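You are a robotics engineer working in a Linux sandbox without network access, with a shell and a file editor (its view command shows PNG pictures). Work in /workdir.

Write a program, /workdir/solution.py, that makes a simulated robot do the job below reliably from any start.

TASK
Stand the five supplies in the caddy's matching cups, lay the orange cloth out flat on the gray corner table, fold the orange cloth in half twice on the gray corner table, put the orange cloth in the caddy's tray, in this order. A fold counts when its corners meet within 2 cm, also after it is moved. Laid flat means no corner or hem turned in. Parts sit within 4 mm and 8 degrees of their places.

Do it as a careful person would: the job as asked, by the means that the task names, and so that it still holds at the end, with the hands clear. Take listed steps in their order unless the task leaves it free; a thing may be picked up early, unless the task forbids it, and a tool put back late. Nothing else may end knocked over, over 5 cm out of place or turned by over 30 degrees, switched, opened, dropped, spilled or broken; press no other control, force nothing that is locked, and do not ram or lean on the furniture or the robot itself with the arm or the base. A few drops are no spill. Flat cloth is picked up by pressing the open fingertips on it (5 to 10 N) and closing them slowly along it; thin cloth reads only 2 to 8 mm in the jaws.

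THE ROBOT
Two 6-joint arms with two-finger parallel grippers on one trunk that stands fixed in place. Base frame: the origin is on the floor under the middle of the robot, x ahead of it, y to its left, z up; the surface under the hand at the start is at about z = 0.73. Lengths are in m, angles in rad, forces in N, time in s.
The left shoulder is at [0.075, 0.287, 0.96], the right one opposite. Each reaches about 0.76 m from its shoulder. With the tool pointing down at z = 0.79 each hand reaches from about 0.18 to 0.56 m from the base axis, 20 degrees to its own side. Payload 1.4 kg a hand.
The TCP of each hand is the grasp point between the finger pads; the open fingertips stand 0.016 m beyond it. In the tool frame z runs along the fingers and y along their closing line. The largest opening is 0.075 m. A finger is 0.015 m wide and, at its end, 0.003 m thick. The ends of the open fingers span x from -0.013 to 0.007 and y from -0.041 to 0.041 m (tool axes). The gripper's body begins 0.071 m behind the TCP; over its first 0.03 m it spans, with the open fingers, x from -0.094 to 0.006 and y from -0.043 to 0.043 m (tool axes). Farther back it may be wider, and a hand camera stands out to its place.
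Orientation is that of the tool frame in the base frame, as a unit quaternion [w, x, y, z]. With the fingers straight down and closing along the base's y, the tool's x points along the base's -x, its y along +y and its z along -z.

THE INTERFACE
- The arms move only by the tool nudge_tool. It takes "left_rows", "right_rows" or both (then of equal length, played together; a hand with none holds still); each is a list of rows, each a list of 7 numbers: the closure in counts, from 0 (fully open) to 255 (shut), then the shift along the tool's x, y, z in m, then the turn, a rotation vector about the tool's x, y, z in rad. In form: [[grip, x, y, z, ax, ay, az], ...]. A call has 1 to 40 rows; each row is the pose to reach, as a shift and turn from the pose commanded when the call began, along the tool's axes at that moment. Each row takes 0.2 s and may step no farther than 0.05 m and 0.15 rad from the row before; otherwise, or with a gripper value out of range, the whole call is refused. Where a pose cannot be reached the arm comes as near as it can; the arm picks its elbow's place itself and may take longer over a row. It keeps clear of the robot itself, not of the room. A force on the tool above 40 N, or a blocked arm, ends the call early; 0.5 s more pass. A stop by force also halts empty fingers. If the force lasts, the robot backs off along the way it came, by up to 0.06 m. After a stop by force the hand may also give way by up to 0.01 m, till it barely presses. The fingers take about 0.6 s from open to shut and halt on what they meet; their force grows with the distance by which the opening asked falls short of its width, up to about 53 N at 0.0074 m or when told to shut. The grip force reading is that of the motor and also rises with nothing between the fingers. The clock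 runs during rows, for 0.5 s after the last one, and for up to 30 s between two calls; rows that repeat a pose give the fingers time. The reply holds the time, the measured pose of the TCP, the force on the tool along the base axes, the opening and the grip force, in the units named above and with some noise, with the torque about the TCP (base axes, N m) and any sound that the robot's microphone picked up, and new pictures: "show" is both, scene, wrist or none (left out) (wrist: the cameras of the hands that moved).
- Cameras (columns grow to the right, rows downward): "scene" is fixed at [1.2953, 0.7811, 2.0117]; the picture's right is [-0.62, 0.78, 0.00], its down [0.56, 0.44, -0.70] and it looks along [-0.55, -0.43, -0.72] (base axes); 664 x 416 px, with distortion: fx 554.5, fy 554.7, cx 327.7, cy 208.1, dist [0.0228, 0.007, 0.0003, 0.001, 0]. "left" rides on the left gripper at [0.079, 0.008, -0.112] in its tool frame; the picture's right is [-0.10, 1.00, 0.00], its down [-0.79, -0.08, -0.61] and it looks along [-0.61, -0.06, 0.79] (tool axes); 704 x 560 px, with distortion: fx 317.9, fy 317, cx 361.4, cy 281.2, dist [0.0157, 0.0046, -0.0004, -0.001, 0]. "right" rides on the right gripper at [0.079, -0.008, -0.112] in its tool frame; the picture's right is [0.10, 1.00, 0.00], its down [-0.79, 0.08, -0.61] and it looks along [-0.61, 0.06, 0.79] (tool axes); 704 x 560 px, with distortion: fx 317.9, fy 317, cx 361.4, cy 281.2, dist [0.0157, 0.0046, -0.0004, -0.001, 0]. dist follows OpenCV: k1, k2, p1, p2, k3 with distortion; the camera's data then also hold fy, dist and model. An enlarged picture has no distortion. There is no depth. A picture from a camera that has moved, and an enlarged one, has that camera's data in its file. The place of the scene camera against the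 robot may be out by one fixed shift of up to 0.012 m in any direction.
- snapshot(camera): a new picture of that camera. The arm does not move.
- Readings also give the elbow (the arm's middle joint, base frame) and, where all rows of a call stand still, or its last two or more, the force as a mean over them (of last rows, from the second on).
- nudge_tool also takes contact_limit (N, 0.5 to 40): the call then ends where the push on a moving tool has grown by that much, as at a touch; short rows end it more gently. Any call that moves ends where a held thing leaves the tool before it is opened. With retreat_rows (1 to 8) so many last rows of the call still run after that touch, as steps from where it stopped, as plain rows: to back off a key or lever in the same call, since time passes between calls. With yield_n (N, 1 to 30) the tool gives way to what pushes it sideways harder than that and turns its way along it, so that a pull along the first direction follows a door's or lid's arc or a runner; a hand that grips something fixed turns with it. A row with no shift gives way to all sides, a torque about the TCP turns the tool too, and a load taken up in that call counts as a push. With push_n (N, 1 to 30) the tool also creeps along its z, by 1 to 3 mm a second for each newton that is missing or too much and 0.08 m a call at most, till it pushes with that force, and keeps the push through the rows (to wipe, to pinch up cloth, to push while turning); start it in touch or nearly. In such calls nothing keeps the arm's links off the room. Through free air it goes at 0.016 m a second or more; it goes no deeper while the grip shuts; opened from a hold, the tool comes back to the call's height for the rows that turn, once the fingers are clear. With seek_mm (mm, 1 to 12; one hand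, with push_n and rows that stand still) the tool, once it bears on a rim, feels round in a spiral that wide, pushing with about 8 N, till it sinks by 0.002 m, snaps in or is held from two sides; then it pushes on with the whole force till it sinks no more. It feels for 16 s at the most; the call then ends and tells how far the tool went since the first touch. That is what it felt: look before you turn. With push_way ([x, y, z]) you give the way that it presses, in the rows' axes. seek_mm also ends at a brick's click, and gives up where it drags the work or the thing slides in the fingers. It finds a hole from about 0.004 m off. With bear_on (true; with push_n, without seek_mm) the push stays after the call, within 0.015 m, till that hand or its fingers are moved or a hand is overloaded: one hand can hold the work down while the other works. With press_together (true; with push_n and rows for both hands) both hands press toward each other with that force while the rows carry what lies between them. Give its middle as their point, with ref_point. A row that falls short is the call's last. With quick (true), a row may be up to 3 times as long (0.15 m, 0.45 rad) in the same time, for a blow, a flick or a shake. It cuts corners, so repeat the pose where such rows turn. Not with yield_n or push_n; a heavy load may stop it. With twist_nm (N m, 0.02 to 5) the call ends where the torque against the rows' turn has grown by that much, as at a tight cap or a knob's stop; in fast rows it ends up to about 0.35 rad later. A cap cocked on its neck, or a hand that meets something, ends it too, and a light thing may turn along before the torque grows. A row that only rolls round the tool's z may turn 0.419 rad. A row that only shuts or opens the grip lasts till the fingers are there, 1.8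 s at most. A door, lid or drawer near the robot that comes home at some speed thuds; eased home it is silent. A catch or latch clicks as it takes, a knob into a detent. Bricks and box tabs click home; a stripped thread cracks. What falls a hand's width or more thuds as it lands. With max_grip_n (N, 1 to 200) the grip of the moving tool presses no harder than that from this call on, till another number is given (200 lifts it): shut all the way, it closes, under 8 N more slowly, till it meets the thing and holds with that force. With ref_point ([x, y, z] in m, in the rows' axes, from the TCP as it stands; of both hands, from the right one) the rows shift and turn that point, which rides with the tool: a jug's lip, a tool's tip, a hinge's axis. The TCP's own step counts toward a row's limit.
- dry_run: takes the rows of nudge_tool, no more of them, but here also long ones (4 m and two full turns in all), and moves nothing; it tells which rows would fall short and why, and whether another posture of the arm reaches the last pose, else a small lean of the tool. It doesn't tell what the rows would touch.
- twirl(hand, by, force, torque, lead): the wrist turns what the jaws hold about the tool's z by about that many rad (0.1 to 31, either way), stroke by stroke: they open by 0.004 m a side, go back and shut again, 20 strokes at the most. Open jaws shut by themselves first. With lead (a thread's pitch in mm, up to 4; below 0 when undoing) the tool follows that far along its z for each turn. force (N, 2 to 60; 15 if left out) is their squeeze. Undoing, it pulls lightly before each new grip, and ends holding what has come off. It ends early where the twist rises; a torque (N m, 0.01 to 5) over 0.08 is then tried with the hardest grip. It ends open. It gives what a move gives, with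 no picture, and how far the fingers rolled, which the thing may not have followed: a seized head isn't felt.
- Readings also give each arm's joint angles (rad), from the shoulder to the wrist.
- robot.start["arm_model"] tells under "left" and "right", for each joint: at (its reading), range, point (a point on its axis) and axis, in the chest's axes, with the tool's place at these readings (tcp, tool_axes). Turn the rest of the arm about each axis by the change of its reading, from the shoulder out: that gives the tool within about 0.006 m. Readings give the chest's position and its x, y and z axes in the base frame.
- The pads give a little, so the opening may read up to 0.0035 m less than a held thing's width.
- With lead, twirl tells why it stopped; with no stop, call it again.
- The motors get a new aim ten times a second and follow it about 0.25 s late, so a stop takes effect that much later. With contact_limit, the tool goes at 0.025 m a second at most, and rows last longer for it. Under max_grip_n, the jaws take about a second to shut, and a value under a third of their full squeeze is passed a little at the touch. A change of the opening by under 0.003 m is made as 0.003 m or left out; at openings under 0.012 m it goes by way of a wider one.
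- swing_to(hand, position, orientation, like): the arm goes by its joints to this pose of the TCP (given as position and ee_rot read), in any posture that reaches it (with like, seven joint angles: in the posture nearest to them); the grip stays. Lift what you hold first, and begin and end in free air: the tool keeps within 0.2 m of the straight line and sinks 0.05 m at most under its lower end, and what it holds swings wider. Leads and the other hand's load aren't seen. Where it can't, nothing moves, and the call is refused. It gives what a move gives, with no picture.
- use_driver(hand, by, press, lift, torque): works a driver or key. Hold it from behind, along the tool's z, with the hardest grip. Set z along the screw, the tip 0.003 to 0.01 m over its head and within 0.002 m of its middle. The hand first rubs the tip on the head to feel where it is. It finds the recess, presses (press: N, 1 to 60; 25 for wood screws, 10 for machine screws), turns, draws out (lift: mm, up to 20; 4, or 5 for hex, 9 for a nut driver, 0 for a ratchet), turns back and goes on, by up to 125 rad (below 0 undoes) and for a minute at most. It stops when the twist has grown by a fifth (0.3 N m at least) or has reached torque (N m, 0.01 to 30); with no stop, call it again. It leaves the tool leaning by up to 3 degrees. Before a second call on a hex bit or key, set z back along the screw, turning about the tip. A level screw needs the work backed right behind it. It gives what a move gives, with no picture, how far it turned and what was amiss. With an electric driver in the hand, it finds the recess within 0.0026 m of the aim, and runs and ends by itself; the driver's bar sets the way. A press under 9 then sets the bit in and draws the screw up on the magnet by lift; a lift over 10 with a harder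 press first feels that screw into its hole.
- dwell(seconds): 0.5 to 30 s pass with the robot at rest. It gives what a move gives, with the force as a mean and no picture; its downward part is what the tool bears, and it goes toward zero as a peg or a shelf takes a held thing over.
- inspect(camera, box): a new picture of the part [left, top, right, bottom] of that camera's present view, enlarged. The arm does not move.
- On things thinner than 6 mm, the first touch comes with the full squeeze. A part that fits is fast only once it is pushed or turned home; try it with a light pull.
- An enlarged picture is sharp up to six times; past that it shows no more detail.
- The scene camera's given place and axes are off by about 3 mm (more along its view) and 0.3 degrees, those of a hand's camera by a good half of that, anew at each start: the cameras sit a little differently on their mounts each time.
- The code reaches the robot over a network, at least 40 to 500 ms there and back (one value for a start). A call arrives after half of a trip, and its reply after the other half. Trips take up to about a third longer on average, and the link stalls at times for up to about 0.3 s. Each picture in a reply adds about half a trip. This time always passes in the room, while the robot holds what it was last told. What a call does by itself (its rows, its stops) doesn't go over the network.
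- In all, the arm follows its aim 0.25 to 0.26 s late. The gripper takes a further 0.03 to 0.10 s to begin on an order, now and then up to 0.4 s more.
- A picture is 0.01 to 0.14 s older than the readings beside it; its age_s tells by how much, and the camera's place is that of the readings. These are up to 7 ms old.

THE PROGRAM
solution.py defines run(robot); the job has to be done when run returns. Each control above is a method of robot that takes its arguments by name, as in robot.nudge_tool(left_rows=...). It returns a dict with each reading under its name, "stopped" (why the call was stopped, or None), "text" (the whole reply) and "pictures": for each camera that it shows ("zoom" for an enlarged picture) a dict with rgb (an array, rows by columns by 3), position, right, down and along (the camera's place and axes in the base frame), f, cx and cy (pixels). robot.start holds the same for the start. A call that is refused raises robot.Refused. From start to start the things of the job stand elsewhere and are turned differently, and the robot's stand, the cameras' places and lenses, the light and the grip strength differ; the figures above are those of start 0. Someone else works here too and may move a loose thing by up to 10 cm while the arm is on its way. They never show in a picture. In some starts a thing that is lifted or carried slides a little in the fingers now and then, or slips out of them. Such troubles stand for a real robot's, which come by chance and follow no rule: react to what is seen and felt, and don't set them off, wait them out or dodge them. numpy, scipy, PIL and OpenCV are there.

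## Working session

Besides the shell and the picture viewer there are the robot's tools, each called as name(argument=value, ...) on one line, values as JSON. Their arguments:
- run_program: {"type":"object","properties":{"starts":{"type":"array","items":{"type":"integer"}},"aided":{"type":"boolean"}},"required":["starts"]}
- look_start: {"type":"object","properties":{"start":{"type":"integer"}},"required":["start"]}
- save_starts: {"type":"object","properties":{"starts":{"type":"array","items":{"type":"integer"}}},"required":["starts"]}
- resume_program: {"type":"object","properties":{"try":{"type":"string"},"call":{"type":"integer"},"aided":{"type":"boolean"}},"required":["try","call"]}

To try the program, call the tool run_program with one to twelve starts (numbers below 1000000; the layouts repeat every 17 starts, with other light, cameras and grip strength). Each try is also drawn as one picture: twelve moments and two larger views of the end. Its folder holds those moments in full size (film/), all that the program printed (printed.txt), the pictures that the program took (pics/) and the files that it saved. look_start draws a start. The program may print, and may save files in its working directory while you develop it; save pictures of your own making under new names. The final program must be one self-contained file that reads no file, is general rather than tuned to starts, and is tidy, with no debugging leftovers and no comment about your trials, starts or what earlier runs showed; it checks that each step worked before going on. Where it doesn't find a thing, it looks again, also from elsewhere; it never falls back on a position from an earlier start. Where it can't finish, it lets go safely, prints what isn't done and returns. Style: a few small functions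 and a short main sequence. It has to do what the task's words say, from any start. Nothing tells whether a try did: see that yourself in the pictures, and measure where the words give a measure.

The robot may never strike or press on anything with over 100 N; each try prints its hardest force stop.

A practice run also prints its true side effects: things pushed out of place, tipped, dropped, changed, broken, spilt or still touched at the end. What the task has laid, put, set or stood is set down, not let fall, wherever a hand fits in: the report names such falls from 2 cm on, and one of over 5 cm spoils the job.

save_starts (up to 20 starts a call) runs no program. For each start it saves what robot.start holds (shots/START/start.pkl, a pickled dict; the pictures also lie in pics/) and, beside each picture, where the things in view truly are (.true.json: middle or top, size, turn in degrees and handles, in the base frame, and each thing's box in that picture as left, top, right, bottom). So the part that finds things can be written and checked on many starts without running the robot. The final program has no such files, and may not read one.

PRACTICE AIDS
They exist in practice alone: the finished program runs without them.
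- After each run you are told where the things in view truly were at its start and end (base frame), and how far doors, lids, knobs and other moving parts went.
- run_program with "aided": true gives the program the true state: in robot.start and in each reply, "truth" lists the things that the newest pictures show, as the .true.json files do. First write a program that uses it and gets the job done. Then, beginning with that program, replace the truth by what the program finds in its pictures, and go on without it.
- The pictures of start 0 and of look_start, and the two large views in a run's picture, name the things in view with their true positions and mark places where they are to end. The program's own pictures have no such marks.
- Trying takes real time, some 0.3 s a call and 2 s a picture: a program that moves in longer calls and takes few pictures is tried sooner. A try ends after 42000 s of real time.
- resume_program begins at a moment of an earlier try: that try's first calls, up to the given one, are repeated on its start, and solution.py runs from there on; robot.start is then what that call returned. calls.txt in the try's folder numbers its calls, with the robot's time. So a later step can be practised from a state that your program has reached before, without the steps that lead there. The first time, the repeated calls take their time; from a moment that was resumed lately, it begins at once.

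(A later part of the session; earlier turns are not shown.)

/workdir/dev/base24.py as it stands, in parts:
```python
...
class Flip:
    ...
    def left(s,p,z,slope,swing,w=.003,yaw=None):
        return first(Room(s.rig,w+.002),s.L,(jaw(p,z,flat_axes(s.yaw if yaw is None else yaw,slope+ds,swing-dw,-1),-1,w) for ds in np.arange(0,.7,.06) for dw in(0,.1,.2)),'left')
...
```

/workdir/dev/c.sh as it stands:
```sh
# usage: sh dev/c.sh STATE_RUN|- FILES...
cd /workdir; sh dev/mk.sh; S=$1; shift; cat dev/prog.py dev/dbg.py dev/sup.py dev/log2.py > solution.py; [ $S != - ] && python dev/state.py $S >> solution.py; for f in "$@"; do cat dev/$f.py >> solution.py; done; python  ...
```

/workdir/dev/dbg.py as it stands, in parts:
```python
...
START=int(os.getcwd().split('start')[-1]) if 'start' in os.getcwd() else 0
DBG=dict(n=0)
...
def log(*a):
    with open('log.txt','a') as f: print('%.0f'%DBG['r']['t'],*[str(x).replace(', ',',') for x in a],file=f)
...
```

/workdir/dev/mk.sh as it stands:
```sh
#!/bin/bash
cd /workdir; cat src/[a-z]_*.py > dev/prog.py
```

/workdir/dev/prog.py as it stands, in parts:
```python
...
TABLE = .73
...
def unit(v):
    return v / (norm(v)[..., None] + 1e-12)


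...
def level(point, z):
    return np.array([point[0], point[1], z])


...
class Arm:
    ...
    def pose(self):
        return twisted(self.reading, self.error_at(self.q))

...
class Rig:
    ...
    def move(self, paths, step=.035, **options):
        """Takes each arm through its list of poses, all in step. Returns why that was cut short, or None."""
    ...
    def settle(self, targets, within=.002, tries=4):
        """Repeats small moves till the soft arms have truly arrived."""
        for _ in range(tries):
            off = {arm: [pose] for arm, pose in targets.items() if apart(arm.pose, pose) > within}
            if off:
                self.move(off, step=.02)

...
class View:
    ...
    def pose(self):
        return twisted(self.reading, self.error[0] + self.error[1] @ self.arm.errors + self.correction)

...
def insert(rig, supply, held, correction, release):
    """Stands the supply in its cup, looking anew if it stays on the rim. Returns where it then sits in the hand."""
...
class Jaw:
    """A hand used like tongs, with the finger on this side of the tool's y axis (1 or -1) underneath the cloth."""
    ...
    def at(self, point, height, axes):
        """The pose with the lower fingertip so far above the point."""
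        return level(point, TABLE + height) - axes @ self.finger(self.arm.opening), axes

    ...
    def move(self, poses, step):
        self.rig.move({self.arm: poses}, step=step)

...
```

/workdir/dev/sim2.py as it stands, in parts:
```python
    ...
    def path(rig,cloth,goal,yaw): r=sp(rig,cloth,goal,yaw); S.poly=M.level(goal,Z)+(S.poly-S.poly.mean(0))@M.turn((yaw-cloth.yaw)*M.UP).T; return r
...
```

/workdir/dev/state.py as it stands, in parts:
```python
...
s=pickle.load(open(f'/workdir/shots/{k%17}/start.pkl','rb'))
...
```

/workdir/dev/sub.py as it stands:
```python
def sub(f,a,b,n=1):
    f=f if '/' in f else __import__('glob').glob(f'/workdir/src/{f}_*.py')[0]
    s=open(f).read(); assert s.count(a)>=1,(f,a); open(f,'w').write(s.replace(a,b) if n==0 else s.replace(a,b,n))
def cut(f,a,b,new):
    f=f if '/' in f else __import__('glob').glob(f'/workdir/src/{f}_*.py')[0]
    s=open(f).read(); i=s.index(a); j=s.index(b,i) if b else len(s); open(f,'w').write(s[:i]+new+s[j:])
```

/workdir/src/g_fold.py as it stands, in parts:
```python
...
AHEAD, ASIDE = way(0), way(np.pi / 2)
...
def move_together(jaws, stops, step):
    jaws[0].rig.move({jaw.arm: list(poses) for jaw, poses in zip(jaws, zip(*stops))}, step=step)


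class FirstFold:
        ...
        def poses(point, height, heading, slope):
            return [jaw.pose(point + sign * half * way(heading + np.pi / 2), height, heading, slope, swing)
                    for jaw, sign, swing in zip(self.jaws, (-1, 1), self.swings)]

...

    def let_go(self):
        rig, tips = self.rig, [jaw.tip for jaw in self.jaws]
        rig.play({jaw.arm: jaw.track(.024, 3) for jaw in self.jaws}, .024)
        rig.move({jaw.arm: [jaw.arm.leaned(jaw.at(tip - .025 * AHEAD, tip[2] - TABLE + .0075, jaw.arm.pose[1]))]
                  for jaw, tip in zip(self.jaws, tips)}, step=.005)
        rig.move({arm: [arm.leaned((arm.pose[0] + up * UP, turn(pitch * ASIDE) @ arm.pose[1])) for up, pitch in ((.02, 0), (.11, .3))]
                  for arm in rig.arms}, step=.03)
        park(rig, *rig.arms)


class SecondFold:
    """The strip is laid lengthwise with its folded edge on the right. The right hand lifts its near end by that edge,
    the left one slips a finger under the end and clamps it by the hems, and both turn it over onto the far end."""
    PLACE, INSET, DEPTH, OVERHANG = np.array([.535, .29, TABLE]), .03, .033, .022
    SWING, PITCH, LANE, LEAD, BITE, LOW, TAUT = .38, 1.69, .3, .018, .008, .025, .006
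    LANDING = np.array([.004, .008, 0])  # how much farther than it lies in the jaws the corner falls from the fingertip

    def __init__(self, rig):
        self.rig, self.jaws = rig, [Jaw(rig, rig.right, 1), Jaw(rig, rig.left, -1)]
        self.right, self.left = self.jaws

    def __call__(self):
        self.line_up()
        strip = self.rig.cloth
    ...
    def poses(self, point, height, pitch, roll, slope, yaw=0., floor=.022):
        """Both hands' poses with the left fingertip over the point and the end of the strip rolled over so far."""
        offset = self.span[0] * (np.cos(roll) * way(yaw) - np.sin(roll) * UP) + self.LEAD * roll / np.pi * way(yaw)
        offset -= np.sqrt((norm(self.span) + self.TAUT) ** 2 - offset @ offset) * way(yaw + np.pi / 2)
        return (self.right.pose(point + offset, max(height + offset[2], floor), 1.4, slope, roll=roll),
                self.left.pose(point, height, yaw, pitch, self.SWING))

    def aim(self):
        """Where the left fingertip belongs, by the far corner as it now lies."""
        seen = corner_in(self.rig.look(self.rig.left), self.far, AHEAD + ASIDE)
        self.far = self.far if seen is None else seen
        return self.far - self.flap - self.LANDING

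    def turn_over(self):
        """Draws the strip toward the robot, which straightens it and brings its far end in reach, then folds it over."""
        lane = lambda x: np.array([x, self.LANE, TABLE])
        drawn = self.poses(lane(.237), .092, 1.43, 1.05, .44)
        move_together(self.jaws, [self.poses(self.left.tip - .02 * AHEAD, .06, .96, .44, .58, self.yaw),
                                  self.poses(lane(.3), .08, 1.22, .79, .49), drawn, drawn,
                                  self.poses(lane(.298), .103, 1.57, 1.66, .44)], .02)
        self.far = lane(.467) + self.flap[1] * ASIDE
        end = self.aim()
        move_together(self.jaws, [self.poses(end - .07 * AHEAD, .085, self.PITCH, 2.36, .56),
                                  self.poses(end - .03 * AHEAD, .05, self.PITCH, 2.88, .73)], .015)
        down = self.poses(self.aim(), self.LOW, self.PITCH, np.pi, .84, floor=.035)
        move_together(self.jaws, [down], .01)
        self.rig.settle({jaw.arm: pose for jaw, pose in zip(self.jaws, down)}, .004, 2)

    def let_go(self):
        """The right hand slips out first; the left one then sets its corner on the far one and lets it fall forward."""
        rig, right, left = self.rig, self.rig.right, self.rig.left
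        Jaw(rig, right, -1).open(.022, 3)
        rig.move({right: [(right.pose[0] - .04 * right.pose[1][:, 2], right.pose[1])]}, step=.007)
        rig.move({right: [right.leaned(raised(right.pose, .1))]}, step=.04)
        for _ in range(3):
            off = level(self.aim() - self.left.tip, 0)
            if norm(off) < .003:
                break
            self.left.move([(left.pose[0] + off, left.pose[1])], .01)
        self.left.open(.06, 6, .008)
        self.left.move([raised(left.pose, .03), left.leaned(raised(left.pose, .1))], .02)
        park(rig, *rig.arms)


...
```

```bash
cd /workdir; cat dev/z3.py; cat dev/z4.py; cat dev/y11.py
```

```text
import glob,re,sys,numpy as np
np.set_printoptions(precision=1,suppress=True,linewidth=200)
for run in sys.argv[1:]:
    for d in sorted(glob.glob(f'runs/{run}_start*')):
        try: L=open(d+'/log.txt').read()
        except: continue
        if 'tray =' not in L: continue
        L=L[L.index('OK fold_again'):]
        g=lambda tag:np.array(eval(re.findall(tag+r' =\d+/\d+ (\[\[.*?\]\])',L)[-1]),float)
        def off(C,yaw):
            c,s=np.cos(yaw),np.sin(yaw); o=(C[:2].mean(0)-C[2:].mean(0))[:2]; return np.array([c*o[0]+s*o[1],-s*o[0]+c*o[1]])
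        see=re.findall(r'see \[(\d+),(\d+)\] a\d+ \[.*?\] (-?\d+)',L); R=open(d+'/../'+d[5:]+'/printed.txt').read()
        sc=re.findall(r'scoop ([\d.]+) tip (\[.*?\]) moved \[(\[.*?\])',L)[-1]
        import pickle
        f=open(d+'/views.pkl','rb'); e=pickle.load(f); e=pickle.load(f);e=pickle.load(f); yaw=e['state'][2]+np.pi/2
        a=off(g('turned'),np.radians(float(see[0][2]))); b=off(g(' in'),yaw); c=off(g('tray'),yaw)
        print(d[5:],'turned',a,'d_in',b-a,'d_tray',c-b,'| w',sc[0],'tip',sc[1],'moved',sc[2],'gap',re.findall(r'gap (\d+)',L)[-1],'size',see[-1][1],'top',re.findall(r'top (\d+)',L),'yaw %.0f'%np.degrees(yaw))
import glob,re,sys,numpy as np
np.set_printoptions(precision=0,suppress=True,linewidth=220)
R=[]
for run in sys.argv[1:]:
    for d in sorted(glob.glob(f'runs/{run}_start*')):
        try: L=open(d+'/log.txt').read()
        except: continue
        if 'opened' not in L: continue
        f=lambda p:np.array(eval(re.findall(p,L)[-1]),float)
        flap=f(r'flap (\[.*?\])'); A=f(r'clamped.* A (\[\[.*?\]\])'); A0=f(r'traced.* A (\[\[.*?\]\])'); T=f(r'opening.* T (\[\[.*?\]\])'); O=f(r'opened (\[\[.*?\]\])'); h=f(r'opening h (\d+)'); go=f(r'go (\[.*?\])'); ci=re.findall(r' ci \[(\[.*?\]|None)\] ',L)[-1]
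        top,bot=O[:2].mean(0),O[2:].mean(0); t=int(re.findall(r'fold2 .* top (\d+)',L)[-1])
        print(d[5:].ljust(12),'flap',flap,'A0',A0.mean(0),'A',A.mean(0),'T',T.mean(0),'h',h,'land',top[:2],'bot',bot[:2],'off',(top-bot)[:2],'go',go,'ci',ci,'top',t)
        R.append(np.r_[flap,A0.mean(0),A.mean(0),T.mean(0),top[:2],bot[:2],(top-bot)[:2]])
R=np.array(R); print(np.median(R,0)); print(1.48*np.median(abs(R-np.median(R,0)),0).round(1))
import glob,re,sys,numpy as np
np.set_printoptions(precision=1,suppress=True,linewidth=200)
for run in sys.argv[1:]:
    R=[]
    for d in sorted(glob.glob(f'runs/{run}_start*')):
        try: L=open(d+'/log.txt').read()
        except: continue
        o=[]
        for tag in('fold2','turned','tray'):
            m=re.findall(tag+r' =(\d+)/\d+ (\[\[.*?\]\])',L)
            if m:
                C=np.array(eval(m[-1][1]),float); o.append((int(m[-1][0]),(C[:2].mean(0)-C[2:].mean(0))[:2],(C[1]-C[0])[:2],(C[3]-C[2])[:2]))
        if o: print(d[5:],*[f'| {a} off{b} top{c} bot{e}' for a,b,c,e in o]); R.append(np.r_[o[0][1],o[0][2],o[0][3]])
    print('mean',np.mean(R,0),'sd',np.std(R,0))
```

```bash
cd /workdir; cat runs/041_start602/log.txt; ls runs/041_start602 | head -50; python dev/z3.py 040 041
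```

```text
55 see [310,308] a90 [460,319] 2 [0] 
76 see [310,310] a90 [408,227] -9 [0] 
76 OK lay_flat
96   pinched r [132,136] 1.1
109   pinched l [136,131] 2.5
109  took [1.9,2.2] [300,300]
119  laid [1.9,2.2] r4 r8 r8 r4 l4
120  held [[-1,4],[6,4]]
138 see [156,309] a44 [451,239] 2 [1] [[-2,4],[6,4]]
138 OK fold_once
164 see [304,158] a45 [373,163] -1 [1] [[-4,-1],[-4,6]]
186 see [306,159] a44 [535,287] -10 [1] [[-3,-1],[-3,7]]
213   gap 28
226  scoop 2.4 tip [-4,-16,9] moved [[0,-44],[-6,4],[-6,4],[1,-43]] 
252  traced tip [414,306,8] -2 A [[-13,16,24],[-20,26,15]]
258  clamped [2.4,2.6] yaw -1 flap [34,21] span [-10,-100,25] A [[-12,3,17],[-14,14,18]] l11 l6
263   aim far [474,312] go [137,-18] h 102 T [[2,5,15],[1,16,18]] ci [[-4,12],[-3,12],[-5,11],[-2,12],[2,-1],[2,0],[3,-1],[4,2],[2,10],[6,10],[2,9],[0,4]] [2.4,2.6] 
268   aim far [474,314] go [30,2] h 52 T [[4,4,13],[3,15,17]] ci [[0,7]] [2.4,2.6] r6
279   aim far [468,320] go [4,6] h 22 T [[5,3,14],[4,13,18]] ci [[1,5]] [22.1,2.6] 
281   aim far [469,320] go [7,-2] h 23 T [[4,4,14],[4,14,18]] ci [[2,5]] [22.1,2.6] 
283   aim far [471,320] go [3,-2] h 23 T [[5,5,13],[5,15,17]] ci [[1,5]] [22.1,2.6] 
284   opening h 22 B [[35,20],[37,22]] T [[5,5,13],[5,15,18]]
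287   opened [[26,14,4],[19,25,4],[35,20,1],[37,22,3]]
293 fold2 =18/18 [[-3,-6,4],[-10,5,4],[6,0,1],[8,2,3]] top 22
297 see [157,171] a25 [417,222] 18 [2] =18/18
297 OK fold_again
319 see [162,156] a24 [382,268] -11 [2] =19/19
319 turned =19/19 [[3,-6,4],[-10,-6,4],[3,5,1],[3,8,3]] top 22
347 see [163,154] a23 [370,281] -29 [2] =19/19
367   gap 21
380  scoop 3.6 tip [-6,-9,16] moved [[10,-25],[10,-24],[11,-25],[11,-24]] r6
398 in =33/33 [[8,-7,8],[-5,-19,5],[-1,14,5],[-2,12,6]] top 36
398    3.6 
405 tray =34/34 [[8,-7,8],[-6,-20,5],[-1,14,5],[-2,12,6]] top 28
405  K [-68,-62,6]
412 OK put_in_tray
calls.txt
dry.txt
film
film.png
log.txt
pics
printed.txt
solution.py
trace.txt
views.pkl
z01_laid.jpg
z02_scoop0.jpg
z03_scoop.jpg
z04_traced.jpg
z05_clamped.jpg
z06_down.jpg
z07_opening.jpg
z08_opened.jpg
z09_fold2.jpg
z10_turned.jpg
z11_scoop0.jpg
z12_scoop.jpg
z13_in.jpg
z14_tray.jpg
040_start409 turned [10.   3.5] d_in [-3.6 -4.6] d_tray [0. 0.] | w 8.2 tip [-3,-8,15] moved [4,-34] gap 20 size 158 top ['26', '35', '27'] yaw 14
040_start427 turned [5.1 2.4] d_in [-2.5 -5.9] d_tray [-0.9  0.3] | w 9.4 tip [0,-8,13] moved [7,-29] gap 19 size 147 top ['31', '39', '27'] yaw 18
040_start430 turned [-0.7  0.9] d_in [2.2 0.1] d_tray [-0. -1.] | w 7.6 tip [-4,-8,12] moved [8,-29] gap 21 size 147 top ['28', '42', '30'] yaw 3
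040_start453 turned [ 4.2 -2.7] d_in [-2.7 -4.7] d_tray [-0.5 -0. ] | w 9.0 tip [-4,-9,12] moved [6,-23] gap 21 size 150 top ['27', '46', '29'] yaw -4
040_start471 turned [ 1.1 -0.3] d_in [1.5 2.3] d_tray [-0.6  1.7] | w 3.7 tip [-2,-7,15] moved [11,-31] gap 22 size 149 top ['27', '39', '28'] yaw 14
040_start491 turned [ 4.4 11.5] d_in [-5.  -3.6] d_tray [0. 0.] | w 3.5 tip [-3,-9,14] moved [6,-17] gap 16 size 149 top ['27', '32', '30'] yaw -1
040_start514 turned [ 4.7 -0.6] d_in [1.6 2.3] d_tray [1.3 0.6] | w 3.4 tip [-3,-6,17] moved [13,-26] gap 20 size 149 top ['25', '48', '28'] yaw 18
040_start534 turned [11.2  8.6] d_in [-4.2 -1. ] d_tray [0. 0.] | w 3.2 tip [-1,-6,17] moved [7,-26] gap 19 size 150 top ['29', '40', '32'] yaw 19
040_start553 turned [-4.3 -1.5] d_in [ 0.2 -1.7] d_tray [0. 0.] | w 9.2 tip [-4,-9,14] moved [7,-28] gap 19 size 149 top ['29', '44', '31'] yaw 23
040_start571 turned [ 6.4 10.2] d_in [-2.3 -3. ] d_tray [0. 0.] | w 3.6 tip [-4,-6,18] moved [4,-18] gap 18 size 153 top ['32', '37', '28'] yaw -3
040_start594 turned [24.6 14. ] d_in [-5.9 -7.3] d_tray [ 0.9 -0.6] | w 9.0 tip [-1,-7,14] moved [5,-26] gap 19 size 151 top ['30', '43', '34'] yaw 6
041_start409 turned [-0.1 -1.6] d_in [ -0.8 -16.2] d_tray [-1.   0.2] | w 3.4 tip [-1,-10,16] moved [7,-37] gap 28 size 147 top ['28', '42', '26'] yaw 14
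041_start496 turned [10.6 15. ] d_in [-3.6 -7.7] d_tray [0.2 1. ] | w 3.2 tip [-5,-16,10] moved [8,-23] gap 24 size 149 top ['34', '34', '31'] yaw 11
041_start594 turned [0. 0.] d_in [-0.9  0.6] d_tray [0. 0.] | w 9.0 tip [-2,-11,16] moved [9,-32] gap 24 size 148 top ['31', '42', '34'] yaw 5
041_start600 turned [-0.2 -8.7] d_in [-1.6 -7.7] d_tray [0. 0.] | w 3.2 tip [-2,-10,16] moved [8,-18] gap 16 size 150 top ['23', '27', '25'] yaw 3
041_start601 turned [ 0.1 -0.5] d_in [-2.1 -7.2] d_tray [0.5 0.2] | w 8.6 tip [-1,-13,12] moved [6,-27] gap 19 size 148 top ['28', '43', '30'] yaw -20
041_start602 turned [ -4.  -13.5] d_in [ -2.1 -12. ] d_tray [-0.6 -0.3] | w 3.6 tip [-6,-9,16] moved [10,-25] gap 21 size 154 top ['22', '36', '28'] yaw 20
041_start603 turned [-3.4 -0.7] d_in [-3.6 -4.1] d_tray [ 0.1 -0.5] | w 3.2 tip [-3,-8,18] moved [6,-26] gap 20 size 147 top ['30', '43', '35'] yaw -6
041_start604 turned [-3.6 -6.5] d_in [1.4 2.5] d_tray [-0.2 -0.5] | w 2.6 tip [-3,-10,18] moved [8,-32] gap 22 size 150 top ['27', '35', '27'] yaw 23
041_start605 turned [-0.8 -0.8] d_in [-5.4 -4.2] d_tray [0. 0.] | w 2.7 tip [-2,-11,19] moved [7,-28] gap 19 size 151 top ['32', '43', '35'] yaw -4
041_start606 turned [ 1.3 -4.8] d_in [0.9 2. ] d_tray [0. 0.] | w 7.7 tip [-3,-11,13] moved [9,-35] gap 25 size 150 top ['26', '42', '28'] yaw -5
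041_start607 turned [-1.3  3.3] d_in [-0.8 -1.3] d_tray [-1.4  0.8] | w 3.1 tip [-1,-12,14] moved [4,-27] gap 24 size 145 top ['30', '37', '35'] yaw 13
041_start608 turned [5.5 4.9] d_in [ 0.5 -3.9] d_tray [ 0.5 -0. ] | w 3.4 tip [0,-10,16] moved [10,-22] gap 21 size 151 top ['30', '39', '34'] yaw 0
```

```bash
cd /workdir; cp -r src dev/old/src041; cat dev/sub.py; cat > dev/e42.py <<'EOF'
import sys; sys.path.insert(0,'dev')
from sub import *
sub('g',"1.69, .3, .018, .008","1.69, .3, .028, .008")
sub('g',"LANDING = np.array([.004, .008, 0])","LANDING = np.array([-.004, .008, 0])")
cut('g',"        move_together(self.jaws, [self.poses(end - .07 * AHEAD","    def let_go(self):\n        \"\"\"The right hand slips",
'''        move_together(self.jaws, [self.poses(end - .085 * AHEAD, .085, self.PITCH, 2.36, .56),
                                  self.poses(end - .052 * AHEAD, .05, self.PITCH, 2.88, .73)], .015)
        for short in .028, .008:  # set down short and drawn forward, the cloth keeps no slack under the fingers
            down = self.poses(self.aim() - short * AHEAD, self.LOW, self.PITCH, np.pi, .84, floor=.035)
            move_together(self.jaws, [down], .008)
            self.rig.settle({jaw.arm: pose for jaw, pose in zip(self.jaws, down)}, .005, 1)

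''')
sub('g',"off = level(self.aim() - self.left.tip, 0)\n","off = np.maximum(level(self.aim() - self.left.tip, 0), [0, -1, 0])\n")
EOF
python dev/e42.py; sed -n 165,205p src/g_fold.py
```

```text
def sub(f,a,b,n=1):
    f=f if '/' in f else __import__('glob').glob(f'/workdir/src/{f}_*.py')[0]
    s=open(f).read(); assert s.count(a)>=1,(f,a); open(f,'w').write(s.replace(a,b) if n==0 else s.replace(a,b,n))
def cut(f,a,b,new):
    f=f if '/' in f else __import__('glob').glob(f'/workdir/src/{f}_*.py')[0]
    s=open(f).read(); i=s.index(a); j=s.index(b,i) if b else len(s); open(f,'w').write(s[:i]+new+s[j:])
                self.left.pose(point, height, yaw, pitch, self.SWING))

    def aim(self):
        """Where the left fingertip belongs, by the far corner as it now lies."""
        seen = corner_in(self.rig.look(self.rig.left), self.far, AHEAD + ASIDE)
        self.far = self.far if seen is None else seen
        return self.far - self.flap - self.LANDING

    def turn_over(self):
        """Draws the strip toward the robot, which straightens it and brings its far end in reach, then folds it over."""
        lane = lambda x: np.array([x, self.LANE, TABLE])
        drawn = self.poses(lane(.237), .092, 1.43, 1.05, .44)
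        move_together(self.jaws, [self.poses(self.left.tip - .02 * AHEAD, .06, .96, .44, .58, self.yaw),
                                  self.poses(lane(.3), .08, 1.22, .79, .49), drawn, drawn,
                                  self.poses(lane(.298), .103, 1.57, 1.66, .44)], .02)
        self.far = lane(.467) + self.flap[1] * ASIDE
        end = self.aim()
        move_together(self.jaws, [self.poses(end - .085 * AHEAD, .085, self.PITCH, 2.36, .56),
                                  self.poses(end - .052 * AHEAD, .05, self.PITCH, 2.88, .73)], .015)
        for short in .028, .008:  # set down short and drawn forward, the cloth keeps no slack under the fingers
            down = self.poses(self.aim() - short * AHEAD, self.LOW, self.PITCH, np.pi, .84, floor=.035)
            move_together(self.jaws, [down], .008)
            self.rig.settle({jaw.arm: pose for jaw, pose in zip(self.jaws, down)}, .005, 1)

    def let_go(self):
        """The right hand slips out first; the left one then sets its corner on the far one and lets it fall forward."""
        rig, right, left = self.rig, self.rig.right, self.rig.left
        Jaw(rig, right, -1).open(.022, 3)
        rig.move({right: [(right.pose[0] - .04 * right.pose[1][:, 2], right.pose[1])]}, step=.007)
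        rig.move({right: [right.leaned(raised(right.pose, .1))]}, step=.04)
        for _ in range(3):
            off = np.maximum(level(self.aim() - self.left.tip, 0), [0, -1, 0])
            if norm(off) < .003:
                break
            self.left.move([(left.pose[0] + off, left.pose[1])], .01)
        self.left.open(.06, 6, .008)
        self.left.move([raised(left.pose, .03), left.leaned(raised(left.pose, .1))], .02)
        park(rig, *rig.arms)


class Stowing:
```

```bash
cd /workdir; sh dev/mk.sh; timeout 500 python dev/sim2.py 1 12 2>&1 | tail -14; cat > dev/exp33.py <<'EOF'
DBG['cap']=900
stand_supplies=skip_supplies
_sh=Jaw.shut
def _shut(s,rise):
    if s.arm.side=='right' and s.side<0 and START%2:
        tip,axes=s.tip,s.arm.pose[1]; s.move([s.at(tip-.002*unit(level(axes[:,2],0)),tip[2]-TABLE+.016,axes)],.005); rise=0.; log('  V1')
    _sh(s,rise)
Jaw.shut=_shut
EOF
sh dev/c.sh - exp33
```

```text
Done.
1 287 [] [(6, 0, 1, 153)] [] slides 8 ['r4 r4', '', '']    2.0  supplies []
Done.
12 287 [] [(6, 0, 1, 153)] [] slides 8 ['r4 r4', '', '']    2.0  supplies []
undefined STATE in resumed
```

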